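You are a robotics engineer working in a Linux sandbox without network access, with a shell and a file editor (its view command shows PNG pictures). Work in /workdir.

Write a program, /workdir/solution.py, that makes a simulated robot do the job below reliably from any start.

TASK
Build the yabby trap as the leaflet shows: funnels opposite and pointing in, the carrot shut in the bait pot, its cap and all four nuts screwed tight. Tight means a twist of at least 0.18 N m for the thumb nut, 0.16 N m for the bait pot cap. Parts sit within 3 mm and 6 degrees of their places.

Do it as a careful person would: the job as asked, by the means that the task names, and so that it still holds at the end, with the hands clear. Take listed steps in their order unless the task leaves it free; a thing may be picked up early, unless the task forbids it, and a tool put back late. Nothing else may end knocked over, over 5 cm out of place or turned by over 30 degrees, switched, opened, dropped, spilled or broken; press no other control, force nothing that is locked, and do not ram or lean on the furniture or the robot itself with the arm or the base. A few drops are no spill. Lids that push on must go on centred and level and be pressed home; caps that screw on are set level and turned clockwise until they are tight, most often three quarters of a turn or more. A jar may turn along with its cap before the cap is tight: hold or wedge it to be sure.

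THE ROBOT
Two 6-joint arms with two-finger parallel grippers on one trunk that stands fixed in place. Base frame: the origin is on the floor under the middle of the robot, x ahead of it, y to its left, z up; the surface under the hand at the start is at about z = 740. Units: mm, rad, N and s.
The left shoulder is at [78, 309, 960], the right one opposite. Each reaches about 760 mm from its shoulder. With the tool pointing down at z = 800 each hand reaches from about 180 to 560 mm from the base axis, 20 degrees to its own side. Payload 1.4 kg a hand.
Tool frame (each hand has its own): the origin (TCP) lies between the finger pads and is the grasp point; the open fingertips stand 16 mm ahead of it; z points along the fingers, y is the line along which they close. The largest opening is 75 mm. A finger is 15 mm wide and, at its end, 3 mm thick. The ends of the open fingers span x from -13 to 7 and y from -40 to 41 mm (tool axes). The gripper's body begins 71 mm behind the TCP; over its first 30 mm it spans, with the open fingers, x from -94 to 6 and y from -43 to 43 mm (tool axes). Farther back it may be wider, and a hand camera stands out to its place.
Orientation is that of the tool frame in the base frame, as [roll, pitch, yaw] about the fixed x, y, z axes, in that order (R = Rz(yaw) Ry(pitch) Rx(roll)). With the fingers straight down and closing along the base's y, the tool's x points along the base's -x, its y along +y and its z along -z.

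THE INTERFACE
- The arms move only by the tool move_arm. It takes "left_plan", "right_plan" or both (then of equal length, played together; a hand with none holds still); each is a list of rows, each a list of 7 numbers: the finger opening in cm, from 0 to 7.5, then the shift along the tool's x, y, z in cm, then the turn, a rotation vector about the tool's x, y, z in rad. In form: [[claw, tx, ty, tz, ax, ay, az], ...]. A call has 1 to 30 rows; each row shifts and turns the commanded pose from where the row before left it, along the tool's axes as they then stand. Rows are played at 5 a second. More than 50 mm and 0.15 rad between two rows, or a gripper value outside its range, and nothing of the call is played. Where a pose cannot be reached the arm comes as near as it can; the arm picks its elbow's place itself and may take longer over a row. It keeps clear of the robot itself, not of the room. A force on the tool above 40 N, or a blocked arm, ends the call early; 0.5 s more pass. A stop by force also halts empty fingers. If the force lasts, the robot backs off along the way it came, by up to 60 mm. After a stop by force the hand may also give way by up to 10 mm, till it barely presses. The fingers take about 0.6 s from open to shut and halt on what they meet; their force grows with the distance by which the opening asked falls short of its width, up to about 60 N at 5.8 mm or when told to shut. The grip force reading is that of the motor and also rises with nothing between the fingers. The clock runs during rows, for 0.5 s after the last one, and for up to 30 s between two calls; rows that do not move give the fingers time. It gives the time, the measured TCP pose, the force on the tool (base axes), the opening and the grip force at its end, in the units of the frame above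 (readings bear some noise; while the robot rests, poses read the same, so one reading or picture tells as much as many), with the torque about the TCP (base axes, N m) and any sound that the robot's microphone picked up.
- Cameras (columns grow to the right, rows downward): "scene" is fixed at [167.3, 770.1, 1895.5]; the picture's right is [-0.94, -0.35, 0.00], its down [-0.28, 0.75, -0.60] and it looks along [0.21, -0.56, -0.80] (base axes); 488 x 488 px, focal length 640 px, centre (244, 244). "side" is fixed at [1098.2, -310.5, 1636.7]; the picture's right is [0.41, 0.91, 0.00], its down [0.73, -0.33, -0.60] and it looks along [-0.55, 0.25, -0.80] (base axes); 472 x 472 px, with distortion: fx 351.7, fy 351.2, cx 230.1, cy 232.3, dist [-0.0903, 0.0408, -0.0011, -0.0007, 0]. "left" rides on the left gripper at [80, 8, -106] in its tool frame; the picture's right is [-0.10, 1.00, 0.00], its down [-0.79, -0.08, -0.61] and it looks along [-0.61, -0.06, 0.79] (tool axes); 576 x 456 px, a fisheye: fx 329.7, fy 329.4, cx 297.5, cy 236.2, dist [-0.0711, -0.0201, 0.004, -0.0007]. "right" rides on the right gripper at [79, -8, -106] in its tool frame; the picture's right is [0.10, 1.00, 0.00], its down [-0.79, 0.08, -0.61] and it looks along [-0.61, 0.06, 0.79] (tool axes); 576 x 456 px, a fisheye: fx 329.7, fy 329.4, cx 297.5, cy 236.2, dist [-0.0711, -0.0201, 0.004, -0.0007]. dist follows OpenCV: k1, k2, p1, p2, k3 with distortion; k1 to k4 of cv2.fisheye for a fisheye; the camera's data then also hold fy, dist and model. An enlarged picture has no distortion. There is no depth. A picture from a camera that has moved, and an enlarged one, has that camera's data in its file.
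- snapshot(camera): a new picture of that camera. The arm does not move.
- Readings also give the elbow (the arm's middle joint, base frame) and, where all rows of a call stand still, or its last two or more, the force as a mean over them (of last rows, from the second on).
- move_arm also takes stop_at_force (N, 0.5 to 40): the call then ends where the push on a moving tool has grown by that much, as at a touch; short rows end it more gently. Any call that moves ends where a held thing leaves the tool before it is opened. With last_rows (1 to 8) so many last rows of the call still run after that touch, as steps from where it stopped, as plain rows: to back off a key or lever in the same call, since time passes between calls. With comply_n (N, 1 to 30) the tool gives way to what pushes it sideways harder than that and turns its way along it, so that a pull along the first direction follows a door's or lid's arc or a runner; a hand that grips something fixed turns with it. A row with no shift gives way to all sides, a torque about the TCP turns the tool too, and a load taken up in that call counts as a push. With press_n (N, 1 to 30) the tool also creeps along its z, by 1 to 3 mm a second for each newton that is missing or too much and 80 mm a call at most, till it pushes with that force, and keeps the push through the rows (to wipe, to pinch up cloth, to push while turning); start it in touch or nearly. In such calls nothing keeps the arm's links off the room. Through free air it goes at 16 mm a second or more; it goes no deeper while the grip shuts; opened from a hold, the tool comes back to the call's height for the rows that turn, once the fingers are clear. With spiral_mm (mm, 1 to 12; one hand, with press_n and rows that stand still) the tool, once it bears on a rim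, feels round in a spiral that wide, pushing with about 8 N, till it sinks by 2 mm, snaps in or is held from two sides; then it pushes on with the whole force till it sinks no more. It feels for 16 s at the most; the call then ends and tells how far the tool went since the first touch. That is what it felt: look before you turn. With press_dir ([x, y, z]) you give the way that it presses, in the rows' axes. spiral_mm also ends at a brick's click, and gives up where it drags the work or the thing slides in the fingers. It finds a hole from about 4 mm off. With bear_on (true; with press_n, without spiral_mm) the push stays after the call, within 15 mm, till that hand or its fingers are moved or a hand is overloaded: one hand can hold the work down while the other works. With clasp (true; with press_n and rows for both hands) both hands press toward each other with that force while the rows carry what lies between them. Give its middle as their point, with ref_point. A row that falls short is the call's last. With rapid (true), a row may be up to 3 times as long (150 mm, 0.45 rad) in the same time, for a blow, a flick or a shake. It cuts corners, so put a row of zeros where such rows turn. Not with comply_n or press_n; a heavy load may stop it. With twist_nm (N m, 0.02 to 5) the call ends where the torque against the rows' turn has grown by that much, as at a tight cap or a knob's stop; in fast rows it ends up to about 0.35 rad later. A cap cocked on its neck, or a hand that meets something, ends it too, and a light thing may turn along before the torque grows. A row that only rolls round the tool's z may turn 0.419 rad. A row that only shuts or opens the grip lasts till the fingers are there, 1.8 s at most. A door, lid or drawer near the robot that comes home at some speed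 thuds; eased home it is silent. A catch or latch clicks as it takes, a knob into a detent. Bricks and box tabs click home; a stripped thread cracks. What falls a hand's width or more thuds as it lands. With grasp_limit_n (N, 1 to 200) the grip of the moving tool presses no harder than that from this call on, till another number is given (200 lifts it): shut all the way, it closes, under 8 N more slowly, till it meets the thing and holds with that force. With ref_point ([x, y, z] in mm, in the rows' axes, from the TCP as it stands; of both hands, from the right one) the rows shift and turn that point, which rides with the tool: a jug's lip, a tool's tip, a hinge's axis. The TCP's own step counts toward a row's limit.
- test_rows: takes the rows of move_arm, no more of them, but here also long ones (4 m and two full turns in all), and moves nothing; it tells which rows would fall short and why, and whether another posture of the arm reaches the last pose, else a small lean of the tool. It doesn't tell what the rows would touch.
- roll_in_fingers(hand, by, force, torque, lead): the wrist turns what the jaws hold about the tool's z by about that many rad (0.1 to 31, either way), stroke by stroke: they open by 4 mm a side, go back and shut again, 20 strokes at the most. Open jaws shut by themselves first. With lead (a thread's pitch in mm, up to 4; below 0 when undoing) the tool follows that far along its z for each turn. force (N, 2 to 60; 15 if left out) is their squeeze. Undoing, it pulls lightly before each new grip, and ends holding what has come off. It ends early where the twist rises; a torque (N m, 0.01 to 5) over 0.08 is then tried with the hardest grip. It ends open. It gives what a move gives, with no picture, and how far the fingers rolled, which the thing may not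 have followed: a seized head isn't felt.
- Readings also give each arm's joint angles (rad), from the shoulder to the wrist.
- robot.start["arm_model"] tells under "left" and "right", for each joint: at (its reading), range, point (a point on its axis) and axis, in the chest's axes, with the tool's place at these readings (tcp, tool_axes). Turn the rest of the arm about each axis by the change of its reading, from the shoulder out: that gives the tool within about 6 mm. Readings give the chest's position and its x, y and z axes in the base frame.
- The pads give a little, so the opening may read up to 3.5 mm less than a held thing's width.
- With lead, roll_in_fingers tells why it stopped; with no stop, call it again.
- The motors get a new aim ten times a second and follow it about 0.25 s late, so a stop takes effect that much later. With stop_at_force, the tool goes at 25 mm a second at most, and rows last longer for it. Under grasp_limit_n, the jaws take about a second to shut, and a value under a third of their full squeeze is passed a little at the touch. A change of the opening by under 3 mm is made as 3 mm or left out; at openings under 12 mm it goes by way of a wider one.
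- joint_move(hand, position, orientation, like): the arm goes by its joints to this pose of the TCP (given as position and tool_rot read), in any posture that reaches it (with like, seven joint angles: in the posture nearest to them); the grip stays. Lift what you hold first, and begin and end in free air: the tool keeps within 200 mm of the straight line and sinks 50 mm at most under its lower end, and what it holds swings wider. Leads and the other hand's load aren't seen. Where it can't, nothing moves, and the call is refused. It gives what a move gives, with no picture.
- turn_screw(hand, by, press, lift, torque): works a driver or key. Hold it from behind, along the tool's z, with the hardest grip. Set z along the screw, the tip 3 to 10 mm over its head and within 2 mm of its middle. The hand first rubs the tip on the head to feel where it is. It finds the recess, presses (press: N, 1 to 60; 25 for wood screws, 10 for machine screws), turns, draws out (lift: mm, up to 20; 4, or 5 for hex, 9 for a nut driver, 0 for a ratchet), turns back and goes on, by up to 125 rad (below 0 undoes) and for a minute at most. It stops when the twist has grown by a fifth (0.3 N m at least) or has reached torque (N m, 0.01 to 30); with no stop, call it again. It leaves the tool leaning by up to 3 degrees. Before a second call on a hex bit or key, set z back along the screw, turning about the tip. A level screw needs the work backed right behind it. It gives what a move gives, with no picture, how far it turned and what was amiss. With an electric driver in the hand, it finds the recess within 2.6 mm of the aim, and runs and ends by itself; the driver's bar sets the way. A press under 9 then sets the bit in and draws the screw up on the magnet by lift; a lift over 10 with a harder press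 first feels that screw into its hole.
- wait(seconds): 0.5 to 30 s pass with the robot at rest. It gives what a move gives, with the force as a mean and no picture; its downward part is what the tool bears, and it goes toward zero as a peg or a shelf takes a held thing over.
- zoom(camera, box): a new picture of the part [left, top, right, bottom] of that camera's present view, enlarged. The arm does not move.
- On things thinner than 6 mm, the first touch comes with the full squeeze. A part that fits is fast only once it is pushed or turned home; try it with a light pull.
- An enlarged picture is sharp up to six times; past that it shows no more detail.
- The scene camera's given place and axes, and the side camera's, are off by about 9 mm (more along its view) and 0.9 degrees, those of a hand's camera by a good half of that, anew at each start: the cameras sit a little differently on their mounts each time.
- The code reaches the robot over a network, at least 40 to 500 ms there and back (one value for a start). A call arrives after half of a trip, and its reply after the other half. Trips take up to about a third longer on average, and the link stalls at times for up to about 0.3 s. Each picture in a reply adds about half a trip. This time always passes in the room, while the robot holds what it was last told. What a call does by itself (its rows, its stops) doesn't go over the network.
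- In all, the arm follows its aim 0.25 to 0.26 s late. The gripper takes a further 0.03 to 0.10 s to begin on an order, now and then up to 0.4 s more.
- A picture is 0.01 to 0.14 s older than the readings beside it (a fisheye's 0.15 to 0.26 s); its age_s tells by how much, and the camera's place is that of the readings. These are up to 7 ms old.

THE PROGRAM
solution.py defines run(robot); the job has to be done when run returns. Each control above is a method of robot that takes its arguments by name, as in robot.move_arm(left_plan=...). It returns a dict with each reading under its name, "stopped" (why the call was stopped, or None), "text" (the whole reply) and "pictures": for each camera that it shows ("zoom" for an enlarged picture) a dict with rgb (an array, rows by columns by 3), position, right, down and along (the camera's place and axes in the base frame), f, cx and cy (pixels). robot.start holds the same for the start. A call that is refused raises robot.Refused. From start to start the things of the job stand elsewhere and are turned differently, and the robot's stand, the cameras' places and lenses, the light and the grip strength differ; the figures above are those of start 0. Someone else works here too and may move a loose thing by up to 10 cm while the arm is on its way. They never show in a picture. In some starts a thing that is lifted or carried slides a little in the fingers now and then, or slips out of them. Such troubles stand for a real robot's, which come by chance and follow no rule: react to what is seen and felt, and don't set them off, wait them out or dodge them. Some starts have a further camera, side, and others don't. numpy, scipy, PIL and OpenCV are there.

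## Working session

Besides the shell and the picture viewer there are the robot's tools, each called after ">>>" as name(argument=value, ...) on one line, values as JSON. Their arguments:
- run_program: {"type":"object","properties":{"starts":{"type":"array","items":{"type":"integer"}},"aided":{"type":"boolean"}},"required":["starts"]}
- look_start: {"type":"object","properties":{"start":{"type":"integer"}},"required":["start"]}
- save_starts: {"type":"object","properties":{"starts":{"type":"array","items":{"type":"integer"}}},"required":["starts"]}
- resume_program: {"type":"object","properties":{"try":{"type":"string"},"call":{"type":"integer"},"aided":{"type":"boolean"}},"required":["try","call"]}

Start 0 reads:
time: 0.0
left_position: [281.2, 435.7, 958.0]
left_tool_rot: [3.133, -0.011, -3.14]
left_force: [-0.3, -0.3, -0.7]
left_ft_torque: [0.02, 0.02, -0.01]
left_finger_gap: 74.9
left_grip_force: 0.0
left_joint angles: [-0.468, 0.106, 0.0, 1.803, 1.239, 1.583, -0.466]
left_elbow: [103.0, 321.9, 1223.0]
right_position: [328.3, -217.8, 958.1]
right_tool_rot: [3.135, 0.002, -3.14]
right_force: [-0.8, -0.4, 0.6]
right_ft_torque: [0.0, 0.0, 0.01]
right_finger_gap: 74.9
right_grip_force: 0.1
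right_joint angles: [0.255, 0.194, 0.0, 1.696, 1.246, 1.564, 0.253]
right_elbow: [129.0, -282.0, 1219.0]
chest position: [-0.0, 0.1, 960.0]
chest axes: [[1.0, -0.0004, 0.0], [0.0004, 1.0, 0.0], [0.0, 0.0, 1.0]]
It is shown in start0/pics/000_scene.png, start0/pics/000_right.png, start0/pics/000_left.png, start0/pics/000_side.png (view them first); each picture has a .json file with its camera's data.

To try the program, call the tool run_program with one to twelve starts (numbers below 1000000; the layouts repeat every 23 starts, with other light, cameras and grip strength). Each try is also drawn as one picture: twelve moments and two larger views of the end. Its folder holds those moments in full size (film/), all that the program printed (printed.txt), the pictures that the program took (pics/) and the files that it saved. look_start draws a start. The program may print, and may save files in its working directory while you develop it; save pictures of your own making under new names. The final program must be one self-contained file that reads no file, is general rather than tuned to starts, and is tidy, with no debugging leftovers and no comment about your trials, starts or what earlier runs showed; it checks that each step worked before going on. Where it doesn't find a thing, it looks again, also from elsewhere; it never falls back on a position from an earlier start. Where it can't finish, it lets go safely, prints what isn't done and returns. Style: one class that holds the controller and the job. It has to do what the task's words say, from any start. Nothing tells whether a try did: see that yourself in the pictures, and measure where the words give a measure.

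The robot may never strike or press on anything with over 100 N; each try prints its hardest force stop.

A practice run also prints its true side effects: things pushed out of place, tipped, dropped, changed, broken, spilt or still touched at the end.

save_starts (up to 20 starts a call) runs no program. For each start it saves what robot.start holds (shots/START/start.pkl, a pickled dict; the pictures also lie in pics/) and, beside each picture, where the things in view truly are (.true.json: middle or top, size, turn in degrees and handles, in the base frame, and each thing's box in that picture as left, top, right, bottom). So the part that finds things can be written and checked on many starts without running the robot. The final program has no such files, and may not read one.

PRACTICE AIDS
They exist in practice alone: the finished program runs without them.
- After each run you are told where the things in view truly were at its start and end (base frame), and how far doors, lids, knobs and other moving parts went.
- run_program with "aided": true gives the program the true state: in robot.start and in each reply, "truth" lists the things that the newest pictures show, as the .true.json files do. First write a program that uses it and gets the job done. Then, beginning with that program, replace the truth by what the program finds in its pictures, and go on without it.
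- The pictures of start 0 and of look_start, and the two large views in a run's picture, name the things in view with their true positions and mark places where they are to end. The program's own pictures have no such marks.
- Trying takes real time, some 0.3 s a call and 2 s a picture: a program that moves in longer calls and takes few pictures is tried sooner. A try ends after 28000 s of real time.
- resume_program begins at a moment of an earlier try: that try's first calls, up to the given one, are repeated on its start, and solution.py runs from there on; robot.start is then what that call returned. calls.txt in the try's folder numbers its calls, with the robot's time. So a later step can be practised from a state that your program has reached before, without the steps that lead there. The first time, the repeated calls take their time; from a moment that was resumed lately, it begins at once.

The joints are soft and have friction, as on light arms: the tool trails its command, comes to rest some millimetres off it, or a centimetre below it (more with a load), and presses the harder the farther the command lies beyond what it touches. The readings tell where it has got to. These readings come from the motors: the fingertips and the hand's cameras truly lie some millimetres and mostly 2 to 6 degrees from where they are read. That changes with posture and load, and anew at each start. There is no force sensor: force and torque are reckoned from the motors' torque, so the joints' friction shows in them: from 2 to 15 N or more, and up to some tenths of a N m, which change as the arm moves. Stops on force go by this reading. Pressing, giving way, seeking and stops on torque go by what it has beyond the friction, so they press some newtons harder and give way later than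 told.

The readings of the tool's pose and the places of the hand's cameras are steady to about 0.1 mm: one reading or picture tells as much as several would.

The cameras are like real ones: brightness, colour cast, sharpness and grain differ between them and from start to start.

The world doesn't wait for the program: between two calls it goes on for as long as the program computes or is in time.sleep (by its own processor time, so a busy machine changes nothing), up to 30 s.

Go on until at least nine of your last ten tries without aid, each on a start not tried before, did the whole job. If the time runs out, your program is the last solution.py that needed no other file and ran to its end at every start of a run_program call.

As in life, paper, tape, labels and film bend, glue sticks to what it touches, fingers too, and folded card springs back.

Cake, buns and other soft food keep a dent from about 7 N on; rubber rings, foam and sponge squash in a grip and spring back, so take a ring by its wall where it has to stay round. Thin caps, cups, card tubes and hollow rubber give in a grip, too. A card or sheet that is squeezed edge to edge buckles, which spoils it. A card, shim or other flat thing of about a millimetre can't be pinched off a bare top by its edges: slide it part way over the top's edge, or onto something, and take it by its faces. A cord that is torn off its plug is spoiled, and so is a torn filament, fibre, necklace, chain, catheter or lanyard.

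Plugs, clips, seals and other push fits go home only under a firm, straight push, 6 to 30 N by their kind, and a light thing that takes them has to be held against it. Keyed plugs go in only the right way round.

```bash
cd /workdir; ls -laR . | head -60; nproc; free -g; python3 -c "import numpy, scipy, cv2, PIL; print(numpy.__version__, scipy.__version__, cv2.__version__, PIL.__version__)"; for f in start0/pics/*.json; do echo $f; cat $f; echo; done
```

```text
.:
total 16
drwxr-xr-x  4 agent agent 4096 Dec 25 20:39 .
drwxr-xr-x 22 root  root  4096 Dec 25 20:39 ..
drwxr-xr-x  2 agent agent 4096 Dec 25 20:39 pics
drwxr-xr-x  3 agent agent 4096 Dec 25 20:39 start0

./pics:
total 8
drwxr-xr-x 2 agent agent 4096 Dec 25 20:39 .
drwxr-xr-x 4 agent agent 4096 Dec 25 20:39 ..

./start0:
total 12
drwxr-xr-x 3 agent agent 4096 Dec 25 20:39 .
drwxr-xr-x 4 agent agent 4096 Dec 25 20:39 ..
drwxr-xr-x 2 agent agent 4096 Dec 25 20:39 pics

./start0/pics:
total 1572
drwxr-xr-x 2 agent agent   4096 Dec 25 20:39 .
drwxr-xr-x 3 agent agent   4096 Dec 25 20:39 ..
-rw-r--r-- 1 agent agent    274 Jan  1  1970 000_left.json
-rw-r--r-- 1 agent agent 418461 Jan  1  1970 000_left.png
-rw-r--r-- 1 agent agent    271 Jan  1  1970 000_right.json
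-rw-r--r-- 1 agent agent 333414 Jan  1  1970 000_right.png
-rw-r--r-- 1 agent agent    196 Jan  1  1970 000_scene.json
-rw-r--r-- 1 agent agent 417019 Jan  1  1970 000_scene.png
-rw-r--r-- 1 agent agent    276 Jan  1  1970 000_side.json
-rw-r--r-- 1 agent agent 407724 Jan  1  1970 000_side.png
2
               total        used        free      shared  buff/cache   available
Mem:               3           0           3           0           0           3
Swap:              0           0           0
2.3.5 1.16.1 4.12.0 12.3.0
start0/pics/000_left.json
{"position": [202.4, 442.8, 1064.8], "right": [0.0959, 0.9953, 0.0069], "down": [0.7925, -0.0807, 0.6045], "along": [0.6022, -0.0526, -0.7966], "f": 329.7, "cx": 297.5, "cy": 236.2, "fy": 329.4, "dist": [-0.0711, -0.0201, 0.004, -0.0007], "model": "fisheye", "age_s": 0.231}
start0/pics/000_right.json
{"position": [248.9, -225.4, 1064.1], "right": [-0.1001, 0.995, 0.0065], "down": [0.7854, 0.075, 0.6144], "along": [0.6108, 0.0667, -0.789], "f": 329.7, "cx": 297.5, "cy": 236.2, "fy": 329.4, "dist": [-0.0711, -0.0201, 0.004, -0.0007], "model": "fisheye", "age_s": 0.179}
start0/pics/000_scene.json
{"position": [167.3, 770.1, 1895.5], "right": [-0.9372, -0.3487, 0.0], "down": [-0.2797, 0.7516, -0.5974], "along": [0.2083, -0.5599, -0.802], "f": 640.5, "cx": 244.0, "cy": 244.0, "age_s": 0.047}
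start0/pics/000_side.json
{"position": [1098.2, -310.5, 1636.7], "right": [0.4143, 0.9102, 0.0], "down": [0.7289, -0.3318, -0.5988], "along": [-0.545, 0.2481, -0.8009], "f": 351.7, "cx": 230.1, "cy": 232.3, "fy": 351.2, "dist": [-0.0903, 0.0408, -0.0011, -0.0007, 0], "model": "radial", "age_s": 0.023}
```

View /workdir/start0/pics/000_scene.png

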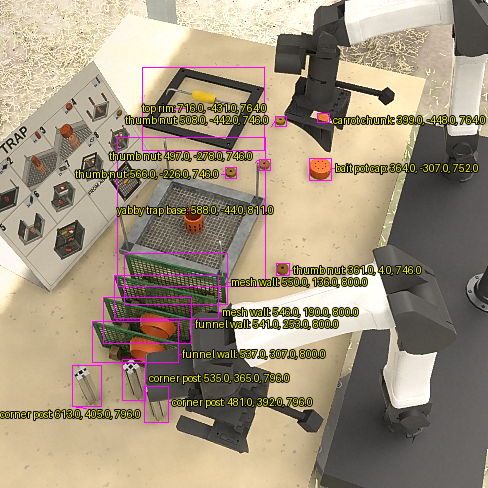

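View /workdir/start0/pics/000_right.png

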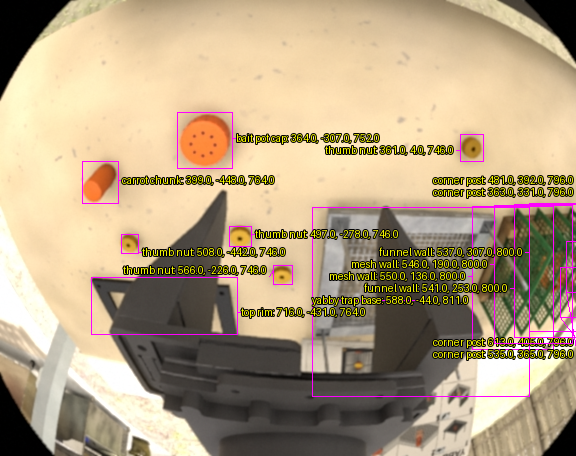

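View /workdir/start0/pics/000_left.png

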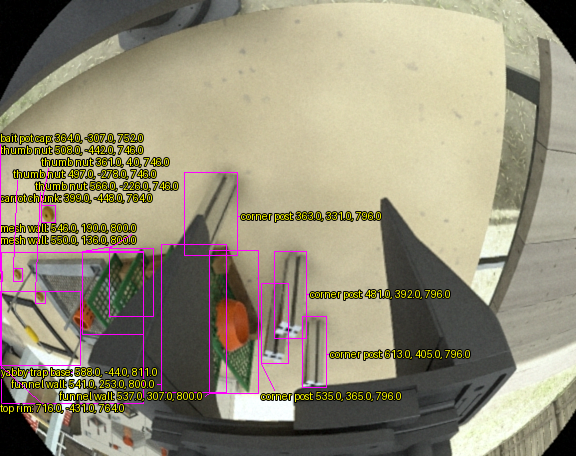

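View /workdir/start0/pics/000_side.png

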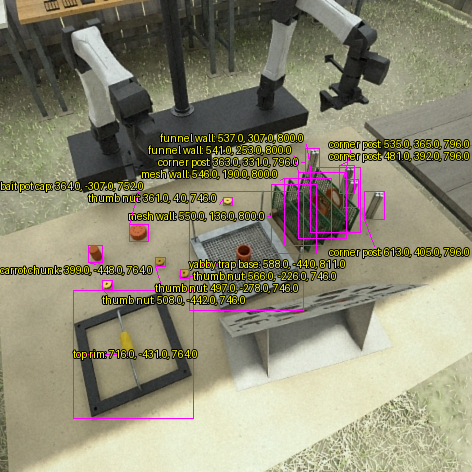

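>>> save_starts(starts=[0,1,2,3,4,5,6,7,8,9,10,11,12,13,14,15,16,17,18,19])

```text
shots/0: start.pkl, pics/000_scene.true.json, pics/000_right.true.json, pics/000_left.true.json, pics/000_side.true.json
shots/1: start.pkl, pics/000_scene.true.json, pics/000_right.true.json, pics/000_left.true.json, pics/000_side.true.json
shots/2: start.pkl, pics/000_scene.true.json, pics/000_right.true.json, pics/000_left.true.json, pics/000_side.true.json
shots/3: start.pkl, pics/000_scene.true.json, pics/000_right.true.json, pics/000_left.true.json, pics/000_side.true.json
shots/4: start.pkl, pics/000_scene.true.json, pics/000_right.true.json, pics/000_left.true.json, pics/000_side.true.json
shots/5: start.pkl, pics/000_scene.true.json, pics/000_right.true.json, pics/000_left.true.json, pics/000_side.true.json
shots/6: start.pkl, pics/000_scene.true.json, pics/000_right.true.json, pics/000_left.true.json, pics/000_side.true.json
shots/7: start.pkl, pics/000_scene.true.json, pics/000_right.true.json, pics/000_left.true.json, pics/000_side.true.json
shots/8: start.pkl, pics/000_scene.true.json, pics/000_right.true.json, pics/000_left.true.json, pics/000_side.true.json
shots/9: start.pkl, pics/000_scene.true.json, pics/000_right.true.json, pics/000_left.true.json, pics/000_side.true.json
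shots/10: start.pkl, pics/000_scene.true.json, pics/000_right.true.json, pics/000_left.true.json, pics/000_side.true.json
shots/11: start.pkl, pics/000_scene.true.json, pics/000_right.true.json, pics/000_left.true.json, pics/000_side.true.json
shots/12: start.pkl, pics/000_scene.true.json, pics/000_right.true.json, pics/000_left.true.json, pics/000_side.true.json
shots/13: start.pkl, pics/000_scene.true.json, pics/000_right.true.json, pics/000_left.true.json, pics/000_side.true.json
shots/14: start.pkl, pics/000_scene.true.json, pics/000_right.true.json, pics/000_left.true.json, pics/000_side.true.json
shots/15: start.pkl, pics/000_scene.true.json, pics/000_right.true.json, pics/000_left.true.json, pics/000_side.true.json
shots/16: start.pkl, pics/000_scene.true.json, pics/000_right.true.json, pics/000_left.true.json, pics/000_side.true.json
shots/17: start.pkl, pics/000_scene.true.json, pics/000_right.true.json, pics/000_left.true.json, pics/000_side.true.json
shots/18: start.pkl, pics/000_scene.true.json, pics/000_right.true.json, pics/000_left.true.json, pics/000_side.true.json
shots/19: start.pkl, pics/000_scene.true.json, pics/000_right.true.json, pics/000_left.true.json, pics/000_side.true.json
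```

>>> save_starts(starts=[20,21,22,23,24,25])

```text
shots/20: start.pkl, pics/000_scene.true.json, pics/000_right.true.json, pics/000_left.true.json, pics/000_side.true.json
shots/21: start.pkl, pics/000_scene.true.json, pics/000_right.true.json, pics/000_left.true.json, pics/000_side.true.json
shots/22: start.pkl, pics/000_scene.true.json, pics/000_right.true.json, pics/000_left.true.json, pics/000_side.true.json
shots/23: start.pkl, pics/000_scene.true.json, pics/000_right.true.json, pics/000_left.true.json, pics/000_side.true.json
shots/24: start.pkl, pics/000_scene.true.json, pics/000_right.true.json, pics/000_left.true.json, pics/000_side.true.json
shots/25: start.pkl, pics/000_scene.true.json, pics/000_right.true.json, pics/000_left.true.json, pics/000_side.true.json
```

```bash
cd /workdir; ls -R shots/0; cat shots/0/pics/000_scene.true.json; echo; python3 -c "
import pickle
s=pickle.load(open('shots/0/start.pkl','rb'))
for k,v in s.items():
    if k=='pictures':
        for c,p in v.items(): print(c,{kk:(vv if kk!='rgb' else vv.shape) for kk,vv in p.items()})
    else: print(k,v)
"
```

```text
shots/0:
pics
start.pkl

shots/0/pics:
000_left.json
000_left.png
000_left.true.json
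000_right.json
000_right.png
000_right.true.json
000_scene.json
000_scene.png
000_scene.true.json
000_side.json
000_side.png
000_side.true.json
{"time_s": 0.0, "things": [{"name": "yabby trap base", "centre": [588.0, -44.0, 811.0], "size": [254.0, 254.0, 142.0], "yaw": -91.0, "tilt": 0, "foot_top_z": [740.0, 882.0], "box": [117, 137, 265, 286]}, {"name": "corner post", "centre": [363.0, 331.0, 796.0], "size": [22.0, 22.0, 112.0], "yaw": -104.0, "tilt": 0, "foot_top_z": [740.0, 852.0]}, {"name": "mesh wall", "centre": [550.0, 136.0, 800.0], "size": [210.0, 4.0, 105.0], "yaw": 4.0, "tilt": 2, "foot_top_z": [748.0, 853.0], "box": [124, 253, 227, 304]}, {"name": "corner post", "centre": [613.0, 405.0, 796.0], "size": [22.0, 22.0, 112.0], "yaw": -123.0, "tilt": 0, "foot_top_z": [740.0, 852.0], "box": [72, 365, 101, 406]}, {"name": "mesh wall", "centre": [546.0, 190.0, 800.0], "size": [210.0, 4.0, 105.0], "yaw": 4.0, "tilt": 2, "foot_top_z": [748.0, 853.0], "box": [114, 275, 218, 318]}, {"name": "corner post", "centre": [481.0, 392.0, 796.0], "size": [22.0, 22.0, 112.0], "yaw": -119.0, "tilt": 0, "foot_top_z": [740.0, 852.0], "box": [144, 386, 168, 422]}, {"name": "funnel wall", "centre": [541.0, 253.0, 800.0], "size": [210.0, 22.0, 105.0], "yaw": 4.0, "tilt": 2, "foot_top_z": [747.0, 853.0], "box": [103, 297, 191, 343]}, {"name": "corner post", "centre": [535.0, 365.0, 796.0], "size": [22.0, 22.0, 112.0], "yaw": -114.0, "tilt": 0, "foot_top_z": [740.0, 852.0], "box": [122, 359, 145, 400]}, {"name": "funnel wall", "centre": [537.0, 307.0, 800.0], "size": [210.0, 22.0, 105.0], "yaw": 4.0, "tilt": 2, "foot_top_z": [747.0, 853.0], "box": [92, 321, 178, 362]}, {"name": "carrot chunk", "centre": [399.0, -448.0, 764.0], "size": [30.0, 30.0, 49.0], "yaw": 129.0, "tilt": 0, "foot_top_z":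 [740.0, 789.0], "box": [317, 113, 329, 122]}, {"name": "top rim", "centre": [716.0, -431.0, 764.0], "size": [250.0, 250.0, 49.0], "yaw": -1.0, "tilt": 0, "foot_top_z": [740.0, 789.0], "box": [142, 67, 264, 150]}, {"name": "thumb nut", "centre": [566.0, -226.0, 746.0], "size": [26.0, 26.0, 13.0], "yaw": -148.0, "tilt": 0, "foot_top_z": [740.0, 753.0], "box": [225, 167, 236, 178]}, {"name": "thumb nut", "centre": [497.0, -278.0, 746.0], "size": [26.0, 26.0, 13.0], "yaw": -42.0, "tilt": 0, "foot_top_z": [740.0, 753.0], "box": [259, 159, 270, 170]}, {"name": "thumb nut", "centre": [361.0, 4.0, 746.0], "size": [26.0, 26.0, 13.0], "yaw": -156.0, "tilt": 0, "foot_top_z": [740.0, 753.0], "box": [276, 263, 289, 275]}, {"name": "thumb nut", "centre": [508.0, -442.0, 746.0], "size": [26.0, 26.0, 13.0], "yaw": -153.0, "tilt": 0, "foot_top_z": [740.0, 753.0], "box": [275, 116, 286, 126]}, {"name": "bait pot cap", "centre": [364.0, -307.0, 752.0], "size": [52.0, 52.0, 25.0], "yaw": -96.0, "tilt": 0, "foot_top_z": [740.0, 765.0], "box": [309, 158, 331, 180]}]}
stopped None
text time: 0.0
left_position: [281.2, 435.7, 958.0]
left_tool_rot: [3.133, -0.011, -3.14]
left_force: [-0.3, -0.3, -0.7]
left_ft_torque: [0.02, 0.02, -0.01]
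left_finger_gap: 74.9
left_grip_force: 0.0
left_joint angles: [-0.468, 0.106, 0.0, 1.803, 1.239, 1.583, -0.466]
left_elbow: [103.0, 321.9, 1223.0]
right_position: [328.3, -217.8, 958.1]
right_tool_rot: [3.135, 0.002, -3.14]
right_force: [-0.8, -0.4, 0.6]
right_ft_torque: [0.0, 0.0, 0.01]
right_finger_gap: 74.9
right_grip_force: 0.1
right_joint angles: [0.255, 0.194, 0.0, 1.696, 1.246, 1.564, 0.253]
right_elbow: [129.0, -282.0, 1219.0]
chest position: [-0.0, 0.1, 960.0]
chest axes: [[1.0, -0.0004, 0.0], [0.0004, 1.0, 0.0], [0.0, 0.0, 1.0]]
time 0.0
left_position [281.2, 435.7, 958.0]
left_tool_rot [3.133, -0.011, -3.14]
left_force [-0.3, -0.3, -0.7]
left_ft_torque [0.02, 0.02, -0.01]
left_finger_gap 74.9
left_grip_force 0.0
left_joint angles [-0.468, 0.106, 0.0, 1.803, 1.239, 1.583, -0.466]
left_elbow [103.0, 321.9, 1223.0]
right_position [328.3, -217.8, 958.1]
right_tool_rot [3.135, 0.002, -3.14]
right_force [-0.8, -0.4, 0.6]
right_ft_torque [0.0, 0.0, 0.01]
right_finger_gap 74.9
right_grip_force 0.1
right_joint angles [0.255, 0.194, 0.0, 1.696, 1.246, 1.564, 0.253]
right_elbow [129.0, -282.0, 1219.0]
chest position [-0.0, 0.1, 960.0]
chest axes [[1.0, -0.0004, 0.0], [0.0004, 1.0, 0.0], [0.0, 0.0, 1.0]]
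scene {'position': array([ 167.3,  770.1, 1895.5]), 'right': array([-0.9372, -0.3487,  0.    ]), 'down': array([-0.2797,  0.7516, -0.5974]), 'along': array([ 0.2083, -0.5599, -0.802 ]), 'f': 640.5, 'cx': 244.0, 'cy': 244.0, 'age_s': 0.047, 'rgb': (488, 488, 3)}
right {'position': array([ 248.9, -225.4, 1064.1]), 'right': array([-0.1001,  0.995 ,  0.0065]), 'down': array([0.7854, 0.075 , 0.6144]), 'along': array([ 0.6108,  0.0667, -0.789 ]), 'f': 329.7, 'cx': 297.5, 'cy': 236.2, 'fy': 329.4, 'dist': array([-0.0711, -0.0201,  0.004 , -0.0007]), 'model': 'fisheye', 'age_s': 0.179, 'rgb': (456, 576, 3)}
left {'position': array([ 202.4,  442.8, 1064.8]), 'right': array([0.0959, 0.9953, 0.0069]), 'down': array([ 0.7925, -0.0807,  0.6045]), 'along': array([ 0.6022, -0.0526, -0.7966]), 'f': 329.7, 'cx': 297.5, 'cy': 236.2, 'fy': 329.4, 'dist': array([-0.0711, -0.0201,  0.004 , -0.0007]), 'model': 'fisheye', 'age_s': 0.231, 'rgb': (456, 576, 3)}
side {'position': array([1098.2, -310.5, 1636.7]), 'right': array([0.4143, 0.9102, 0.    ]), 'down': array([ 0.7289, -0.3318, -0.5988]), 'along': array([-0.545 ,  0.2481, -0.8009]), 'f': 351.7, 'cx': 230.1, 'cy': 232.3, 'fy': 351.2, 'dist': array([-0.0903,  0.0408, -0.0011, -0.0007,  0.    ]), 'model': 'radial', 'age_s': 0.023, 'rgb': (472, 472, 3)}
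arm_model {'left': {'at': [-0.46705, 0.10594, 0.0, 1.8024, 1.23866, 1.58232, -0.46548], 'range': [[-2.58309, 3.01942], [-1.53589, 2.05949], [0.0, 0.0], [0.03491, 3.05433], [-1.53589, 1.53589], [0.03491, 3.10669], [-2.05949, 2.05949]], 'point': [[60.0, 300.0, -40.9], [77.9, 309.0, 0.0], [77.9, 309.0, 0.0], [102.8, 321.6, 262.5], [326.9, 434.6, 238.0], [361.9, 452.2, 163.8], [326.2, 434.7, 128.7]], 'axis': [[0.0, 0.0, -1.0], [-0.4503, 0.8929, 0.0], [0.0, 0.0, 0.0], [-0.4503, 0.8929, 0.0], [-0.4503, 0.8929, 0.0], [0.8929, 0.4503, -0.0054], [0.01, -0.0079, 0.9999]], 'slides': [False, False, False, False, False, False, False], 'tcp': [280.9, 435.7, -1.9], 'tool_axes': [[-1.0, -0.0016, 0.01], [-0.0016, 1.0, 0.0079], [-0.01, 0.0079, -0.9999]]}, 'right': {'at': [0.25517, 0.19443, 0.0, 1.69716, 1.24704, 1.56451, 0.2522], 'range': [[-2.58309, 3.01942], [-1.53589, 2.05949], [0.0, 0.0], [0.03491, 3.05433], [-1.53589, 1.53589], [0.03491, 3.10669], [-2.05949, 2.05949]], 'point': [[60.0, -300.0, -40.9], [79.3, -294.9, 0.0], [79.3, -294.9, 0.0], [128.7, -282.1, 259.0], [372.0, -218.6, 238.7], [410.4, -208.6, 164.8], [372.3, -218.3, 129.4]], 'axis': [[0.0, 0.0, 1.0], [-0.2523, 0.9676, 0.0], [0.0, 0.0, 0.0], [-0.2523, 0.9676, 0.0], [-0.2523, 0.9676, 0.0], [-0.9676, -0.2523, -0.0029], [0.0013, 0.0068, -1.0]], 'slides': [False, False, False, False, False, False, False], 'tcp': [328.4, -217.6, -1.7], 'tool_axes': [[-1.0, -0.0029, -0.0013], [-0.0029, 1.0, 0.0068], [0.0013, 0.0068, -1.0]]}}
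```

```bash
cd /workdir; mkdir -p v tools; python3 -c "
from PIL import Image
import numpy as np
for cam in ['scene','side']:
  for b in range(2):
    ims=[Image.open(f'shots/{i}/pics/000_{cam}.png').convert('RGB') for i in range(b*12,b*12+12)]
    W=Image.new('RGB',(4*490,3*490))
    for k,im in enumerate(ims): W.paste(im.resize((488,488)),((k%4)*490,(k//4)*490))
    W.save(f'v/m_{cam}{b}.png')
"
python3 -c "
import pickle,json
for i in range(26):
    s=pickle.load(open(f'shots/{i}/start.pkl','rb'))
    print(i,[ (c,p['rgb'].shape[:2],round(p['f'])) for c,p in s['pictures'].items()], s['pictures']['scene']['position'], s['left_position'], s['right_position'], s['chest position'])
"
```

```text
0 [('scene', (488, 488), 640), ('right', (456, 576), 330), ('left', (456, 576), 330), ('side', (472, 472), 352)] [ 167.3  770.1 1895.5] [281.2, 435.7, 958.0] [328.3, -217.8, 958.1] [-0.0, 0.1, 960.0]
1 [('scene', (488, 488), 486), ('right', (456, 576), 330), ('left', (456, 576), 330), ('side', (472, 472), 584)] [ 135.7 -600.7 1684.4] [260.8, 465.6, 979.4] [317.0, -103.0, 959.1] [-0.1, -0.1, 960.0]
2 [('scene', (488, 488), 380), ('right', (456, 576), 330), ('left', (456, 576), 330), ('side', (472, 472), 499)] [ 508.9  813.  1516.2] [260.9, 472.5, 956.9] [311.6, -116.4, 958.6] [0.0, -0.1, 959.9]
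3 [('scene', (488, 488), 409), ('right', (456, 576), 330), ('left', (456, 576), 330), ('side', (472, 472), 523)] [ 226.5 -388.1 1720.1] [248.6, 592.3, 960.5] [270.3, -33.6, 960.3] [-0.2, 0.1, 960.1]
4 [('scene', (488, 488), 446), ('right', (456, 576), 330), ('left', (456, 576), 330), ('side', (472, 472), 508)] [ 343.2  717.6 1545. ] [280.3, 443.0, 981.7] [305.6, -135.1, 997.0] [-0.0, -0.1, 960.1]
5 [('scene', (488, 488), 670), ('right', (456, 576), 330), ('left', (456, 576), 330), ('side', (472, 472), 359)] [   32.5 -1086.3  2244.6] [278.1, 446.5, 956.6] [352.8, -175.0, 958.5] [-0.1, 0.2, 959.9]
6 [('scene', (488, 488), 655), ('right', (456, 576), 330), ('left', (456, 576), 330), ('side', (472, 472), 364)] [ 179.7  887.  1882. ] [274.4, 451.3, 956.0] [345.7, -187.8, 958.3] [0.0, -0.0, 960.0]
7 [('scene', (488, 488), 482), ('right', (456, 576), 330), ('left', (456, 576), 330), ('side', (472, 472), 328)] [ 564.7 -824.9 1414.1] [253.7, 476.1, 992.6] [314.1, -109.4, 958.7] [0.2, 0.0, 960.0]
8 [('scene', (488, 488), 670), ('right', (456, 576), 330), ('left', (456, 576), 330), ('side', (472, 472), 366)] [-244.6 -943.  2194.5] [246.2, 485.9, 957.4] [315.7, -104.9, 958.7] [0.0, 0.1, 960.0]
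9 [('scene', (488, 488), 582), ('right', (456, 576), 330), ('left', (456, 576), 330), ('side', (472, 472), 443)] [ 142.5 -692.5 1951.6] [234.2, 608.0, 960.6] [271.9, -6.3, 959.3] [-0.0, -0.1, 960.0]
10 [('scene', (488, 488), 406), ('right', (456, 576), 330), ('left', (456, 576), 330), ('side', (472, 472), 493)] [1067.7 -431.7 1596.5] [272.2, 450.1, 957.5] [288.5, -167.8, 992.1] [0.1, 0.0, 960.1]
11 [('scene', (488, 488), 399), ('right', (456, 576), 330), ('left', (456, 576), 330), ('side', (472, 472), 584)] [ 267.1 -462.7 1770.5] [295.4, 557.4, 960.8] [267.7, -53.6, 982.3] [-0.0, 0.2, 960.0]
12 [('scene', (488, 488), 434), ('right', (456, 576), 330), ('left', (456, 576), 330), ('side', (472, 472), 584)] [ 414.9  809.1 1593. ] [308.3, 542.8, 960.5] [312.8, -114.1, 958.6] [-0.0, 0.0, 960.0]
13 [('scene', (488, 488), 423), ('right', (456, 576), 330), ('left', (456, 576), 330), ('side', (472, 472), 385)] [ 359.7 -697.7 1783.1] [295.7, 409.7, 955.6] [310.6, -243.0, 992.5] [-0.1, 0.1, 960.0]
14 [('scene', (488, 488), 428), ('right', (456, 576), 330), ('left', (456, 576), 330), ('side', (472, 472), 584)] [ 331.9 -681.  1632.8] [269.7, 456.5, 956.6] [340.2, -199.0, 958.3] [0.1, -0.1, 960.1]
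15 [('scene', (488, 488), 658), ('right', (456, 576), 330), ('left', (456, 576), 330), ('side', (472, 472), 443)] [  683. -1030.  1672.] [277.9, 447.9, 980.5] [301.2, -142.2, 1006.2] [0.1, 0.2, 960.0]
16 [('scene', (488, 488), 412), ('right', (456, 576), 330), ('left', (456, 576), 330), ('side', (472, 472), 338)] [ 373.2  721.9 1593.1] [286.7, 428.0, 985.3] [318.7, -231.7, 1023.8] [0.1, 0.2, 960.0]
17 [('scene', (488, 488), 604), ('right', (456, 576), 330), ('left', (456, 576), 330), ('side', (472, 472), 584)] [ 366.2  991.7 1791.6] [267.2, 457.3, 957.3] [313.7, -111.6, 958.3] [0.0, -0.0, 959.8]
18 [('scene', (488, 488), 404), ('right', (456, 576), 330), ('left', (456, 576), 330), ('side', (472, 472), 365)] [ 767.4 -564.2 1699.7] [284.9, 429.0, 955.9] [375.2, -198.6, 959.3] [0.1, 0.2, 960.0]
19 [('scene', (488, 488), 464), ('right', (456, 576), 330), ('left', (456, 576), 330), ('side', (472, 472), 584)] [ 955.9 -455.5 1719.4] [264.5, 462.6, 957.6] [349.3, -183.6, 959.6] [-0.1, -0.0, 959.9]
20 [('scene', (488, 488), 598), ('right', (456, 576), 330), ('left', (456, 576), 330), ('side', (472, 472), 394)] [ 396.8 -818.3 1991.3] [257.9, 468.6, 956.3] [301.0, -143.7, 1024.0] [0.1, -0.0, 960.2]
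21 [('scene', (488, 488), 428), ('right', (456, 576), 330), ('left', (456, 576), 330), ('side', (472, 472), 584)] [ 187.1 -461.7 1699.4] [223.7, 505.2, 993.9] [268.3, -53.5, 980.2] [0.1, -0.1, 960.0]
22 [('scene', (488, 488), 422), ('right', (456, 576), 330), ('left', (456, 576), 330), ('side', (472, 472), 347)] [-491.5  398.3 1477.7] [299.6, 403.8, 1013.8] [271.3, 13.6, 959.0] [-0.1, -0.2, 959.8]
23 [('scene', (488, 488), 495), ('right', (456, 576), 330), ('left', (456, 576), 330), ('side', (472, 472), 365)] [ 435.9  544.3 1679.9] [281.1, 434.1, 957.3] [327.3, -219.5, 989.5] [-0.2, -0.1, 960.2]
24 [('scene', (488, 488), 620), ('right', (456, 576), 330), ('left', (456, 576), 330), ('side', (472, 472), 459)] [ 158.7 1180.6 1703.9] [262.3, 467.2, 989.1] [254.6, -95.8, 1013.3] [-0.0, -0.1, 960.1]
25 [('scene', (488, 488), 414), ('right', (456, 576), 330), ('left', (456, 576), 330), ('side', (472, 472), 405)] [  18.1 -457.1 1679.3] [260.4, 471.1, 957.1] [302.7, -140.3, 982.6] [0.0, 0.2, 960.1]
```

View /workdir/v/m_scene0.png

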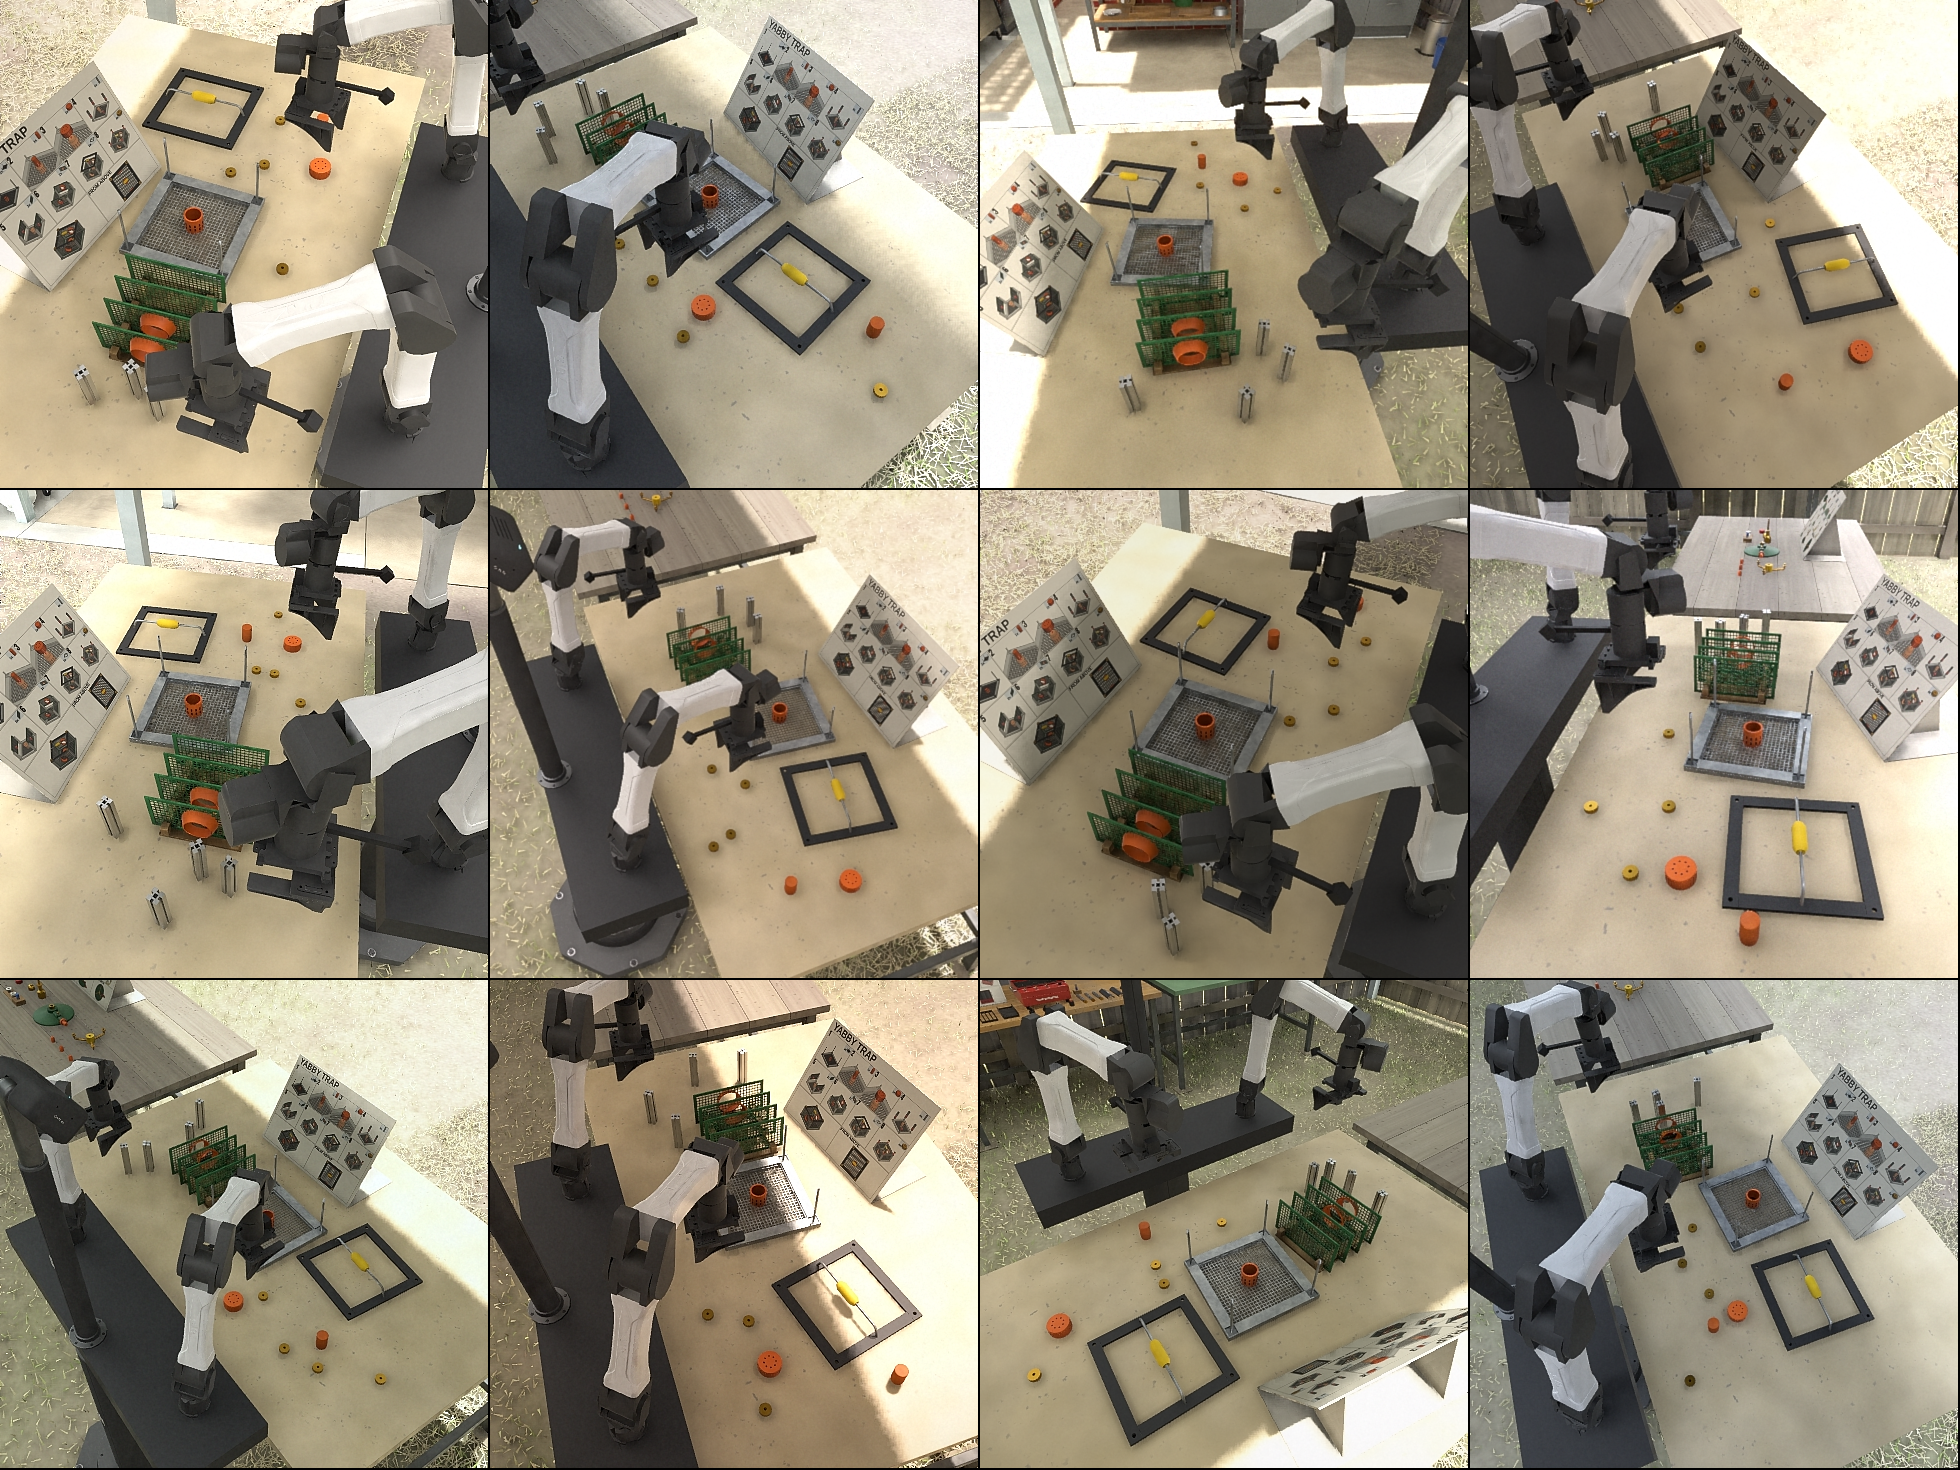

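```bash
cd /workdir; python3 -c "
import json
for i in range(26):
    T={}
    for cam in ['scene','side','left','right']:
        for t in json.load(open(f'shots/{i}/pics/000_{cam}.true.json'))['things']:
            T[(t['name'],tuple(t['centre']))]=t
    print('---',i)
    by={}
    for (n,c),t in T.items(): by.setdefault(n,[]).append((int(c[0]),int(c[1]),int(t['yaw'])))
    for n,l in by.items(): print('  ',n,l)
" > v/layouts.txt; head -100 v/layouts.txt; python3 -c "
import json
for t in json.load(open('shots/9/pics/000_scene.true.json'))['things']: print(t)"
```

```text
--- 0
   yabby trap base [(588, -44, -91)]
   corner post [(363, 331, -104), (613, 405, -123), (481, 392, -119), (535, 365, -114)]
   mesh wall [(550, 136, 4), (546, 190, 4)]
   funnel wall [(541, 253, 4), (537, 307, 4)]
   carrot chunk [(399, -448, 129)]
   top rim [(716, -431, -1)]
   thumb nut [(566, -226, -148), (497, -278, -42), (361, 4, -156), (508, -442, -153)]
   bait pot cap [(364, -307, -96)]
--- 1
   yabby trap base [(571, 102, -82)]
   corner post [(348, 592, -88), (309, 486, -111), (482, 614, -59), (510, 537, -80)]
   mesh wall [(502, 292, 3), (500, 346, 3)]
   funnel wall [(496, 409, 3), (494, 463, 3)]
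   carrot chunk [(639, -403, -81)]
   top rim [(585, -207, -81)]
   thumb nut [(310, -175, -104), (558, -501, 53), (329, -18, 48), (318, 119, 136)]
   bait pot cap [(382, -145, -89)]
--- 2
   yabby trap base [(610, 52, -97)]
   corner post [(351, 443, -120), (391, 382, -98), (443, 519, -52), (661, 483, -82)]
   mesh wall [(556, 237, 4), (552, 291, 4)]
   funnel wall [(548, 354, 4), (544, 407, 4)]
   carrot chunk [(493, -367, 157)]
   top rim [(740, -278, -17)]
   thumb nut [(504, -247, 36), (368, -115, 107), (248, -197, 43), (517, -525, 108)]
   bait pot cap [(365, -267, -46)]
--- 3
   yabby trap base [(423, 211, -93)]
   corner post [(316, 569, -85), (360, 636, -127), (549, 694, -83), (365, 535, -79)]
   mesh wall [(509, 383, -1), (510, 437, -1)]
   funnel wall [(511, 501, -1), (512, 555, -1)]
   carrot chunk [(453, -284, 124)]
   top rim [(725, -97, -15)]
   thumb nut [(320, -119, 15), (652, 108, -66), (314, -5, -105), (506, -56, -143)]
   bait pot cap [(650, -304, 5)]
--- 4
   yabby trap base [(606, -49, -89)]
   corner post [(521, 467, -111), (418, 389, -115), (670, 317, -111), (479, 369, -51)]
   mesh wall [(494, 129, -1), (495, 183, -1)]
   funnel wall [(497, 246, -1), (498, 300, -1)]
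   carrot chunk [(533, -380, 58)]
   top rim [(771, -362, -178)]
   thumb nut [(478, -237, -108), (343, -131, -6), (427, -232, 114), (457, -523, 138)]
   bait pot cap [(394, -373, 146)]
--- 5
   yabby trap base [(602, 49, -96)]
   corner post [(605, 546, -99), (452, 489, -122), (675, 458, -99), (665, 374, -88)]
   mesh wall [(485, 238, 1), (484, 292, 1)]
   funnel wall [(482, 355, 1), (481, 409, 1)]
   carrot chunk [(407, -459, -143)]
   top rim [(632, -261, -99)]
   thumb nut [(354, -55, -68), (275, -283, 133), (328, -266, -25), (420, -136, 14)]
   bait pot cap [(550, -496, 33)]
--- 6
   yabby trap base [(583, 15, -91)]
   corner post [(438, 491, -123), (422, 372, -116), (485, 441, -64), (414, 280, -55)]
   mesh wall [(565, 194, 0), (565, 248, 0)]
   funnel wall [(566, 311, 0), (566, 365, 0)]
   carrot chunk [(538, -314, 155)]
   top rim [(719, -310, -97)]
   thumb nut [(334, -155, -2), (417, -84, 126), (323, -413, 98), (378, -310, 19)]
   bait pot cap [(392, -546, -72)]
--- 7
   yabby trap base [(573, 49, -97)]
   corner post [(593, 548, -85), (398, 469, -81), (463, 466, -130), (528, 506, -104)]
   mesh wall [(519, 238, -4), (523, 292, -4)]
   funnel wall [(527, 355, -4), (531, 409, -4)]
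   carrot chunk [(584, -427, 130)]
   top rim [(663, -255, -89)]
   thumb nut [(420, -177, 24), (379, 56, -157), (272, -194, 66), (384, -335, 134)]
   bait pot cap [(468, -329, 106)]
--- 8
   yabby trap base [(570, 112, -91)]
   corner post [(354, 558, -113), (416, 526, -131), (663, 607, -75), (573, 527, -58)]
   mesh wall [(552, 291, -3), (555, 345, -3)]
   funnel wall [(558, 408, -3), (561, 462, -3)]
   carrot chunk [(435, -298, 106)]
   top rim [(677, -171, -96)]
   thumb nut [(405, -93, -32), (487, -459, 125), (351, -255, 115), (384, -346, -76)]
   bait pot cap [(329, -63, 61)]
--- 9
   yabby trap base [(500, 213, -91)]
   corner post [(473, 721, -109), (308, 600, -127), (619, 690, -72), (355, 481, -108)]
   mesh wall [(529, 382, 0), (529, 436, 0)]
   funnel wall [(529, 499, 0), (528, 553, 0)]
   carrot chunk [(619, -342, 176)]
   top rim [(594, -134, 103)]
   thumb nut [(277, -70, 116), (338, 207, 115), (361, -115, -118), (327, -318, -157)]
   bait pot cap [(369, -229, -146)]
--- 10
   yabby trap base [(573, -42, -95)]
   corner post [(413, 367, -79), (397, 314, -84), (485, 381, -126), (595, 385, -102)]
   mesh wall [(567, 139, 4), (563, 192, 4)]
   funnel wall [(558, 255, 4), (554, 309, 4)]
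   carrot chunk [(289, -198, 18)]
   top rim [(645, -330, -1)]
   thumb nut [(468, -232, -70), (365, 7, -90), (402, -223, 99), (530, -572, 79)]
   bait pot cap [(445, -491, -138)]
--- 11
{'name': 'yabby trap base', 'centre': [500.0, 213.0, 811.0], 'size': [254.0, 254.0, 142.0], 'yaw': -91.0, 'tilt': 0, 'foot_top_z': [740.0, 882.0], 'box': [228, 145, 331, 271]}
{'name': 'corner post', 'centre': [473.0, 721.0, 796.0], 'size': [22.0, 22.0, 112.0], 'yaw': -109.0, 'tilt': 0, 'foot_top_z': [740.0, 852.0], 'box': [199, 72, 209, 107]}
{'name': 'mesh wall', 'centre': [529.0, 382.0, 800.0], 'size': [210.0, 4.0, 105.0], 'yaw': 0.0, 'tilt': 2, 'foot_top_z': [748.0, 853.0], 'box': [220, 136, 294, 175]}
{'name': 'corner post', 'centre': [308.0, 600.0, 796.0], 'size': [22.0, 22.0, 112.0], 'yaw': -127.0, 'tilt': 0, 'foot_top_z': [740.0, 852.0], 'box': [153, 109, 168, 145]}
{'name': 'mesh wall', 'centre': [529.0, 436.0, 800.0], 'size': [210.0, 4.0, 105.0], 'yaw': 0.0, 'tilt': 2, 'foot_top_z': [748.0, 853.0], 'box': [214, 123, 287, 162]}
{'name': 'corner post', 'centre': [619.0, 690.0, 796.0], 'size': [22.0, 22.0, 112.0], 'yaw': -72.0, 'tilt': 0, 'foot_top_z': [740.0, 852.0], 'box': [247, 68, 258, 104]}
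{'name': 'funnel wall', 'centre': [529.0, 499.0, 800.0], 'size': [210.0, 22.0, 105.0], 'yaw': 0.0, 'tilt': 2, 'foot_top_z': [747.0, 853.0], 'box': [208, 111, 280, 156]}
{'name': 'corner post', 'centre': [355.0, 481.0, 796.0], 'size': [22.0, 22.0, 112.0], 'yaw': -108.0, 'tilt': 0, 'foot_top_z': [740.0, 852.0], 'box': [181, 133, 193, 168]}
{'name': 'funnel wall', 'centre': [528.0, 553.0, 800.0], 'size': [210.0, 22.0, 105.0], 'yaw': 0.0, 'tilt': 2, 'foot_top_z': [747.0, 853.0], 'box': [203, 99, 274, 144]}
{'name': 'carrot chunk', 'centre': [619.0, -342.0, 764.0], 'size': [30.0, 30.0, 49.0], 'yaw': 176.0, 'tilt': 0, 'foot_top_z': [740.0, 789.0], 'box': [401, 384, 419, 405]}
{'name': 'top rim', 'centre': [594.0, -134.0, 764.0], 'size': [250.0, 250.0, 49.0], 'yaw': 103.0, 'tilt': 0, 'foot_top_z': [740.0, 789.0], 'box': [281, 259, 433, 391]}
{'name': 'thumb nut', 'centre': [277.0, -70.0, 746.0], 'size': [26.0, 26.0, 13.0], 'yaw': 116.0, 'tilt': 0, 'foot_top_z': [740.0, 753.0], 'box': [212, 329, 224, 341]}
{'name': 'thumb nut', 'centre': [338.0, 207.0, 746.0], 'size': [26.0, 26.0, 13.0], 'yaw': 115.0, 'tilt': 0, 'foot_top_z': [740.0, 753.0]}
{'name': 'thumb nut', 'centre': [361.0, -115.0, 746.0], 'size': [26.0, 26.0, 13.0], 'yaw': -118.0, 'tilt': 0, 'foot_top_z': [740.0, 753.0], 'box': [253, 335, 265, 347]}
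{'name': 'thumb nut', 'centre': [327.0, -318.0, 746.0], 'size': [26.0, 26.0, 13.0], 'yaw': -157.0, 'tilt': 0, 'foot_top_z': [740.0, 753.0], 'box': [269, 423, 282, 437]}
{'name': 'bait pot cap', 'centre': [369.0, -229.0, 752.0], 'size': [52.0, 52.0, 25.0], 'yaw': -146.0, 'tilt': 0, 'foot_top_z': [740.0, 765.0], 'box': [267, 371, 292, 398]}
```

```bash
cd /workdir; cat > solution.py <<'E'
import numpy as np
from PIL import Image
def run(robot):
    def z(cam,box,name):
        r=robot.zoom(camera=cam,box=box)
        p=r['pictures']['zoom']
        print(name,p['rgb'].shape,{k:v for k,v in p.items() if k!='rgb'})
        print(r['text'][:300])
    z('scene',[290,30,470,230],'leaf')
    z('scene',[320,40,410,130],'leaf1')
    z('scene',[370,70,460,160],'leaf2')
    z('scene',[295,85,385,175],'leaf3')
    z('scene',[340,120,430,210],'leaf4')
    z('scene',[200,85,295,180],'rack')
    z('scene',[230,160,335,265],'base')
    print(robot.start.get('truth'))
E
```

```text
(no output)
```

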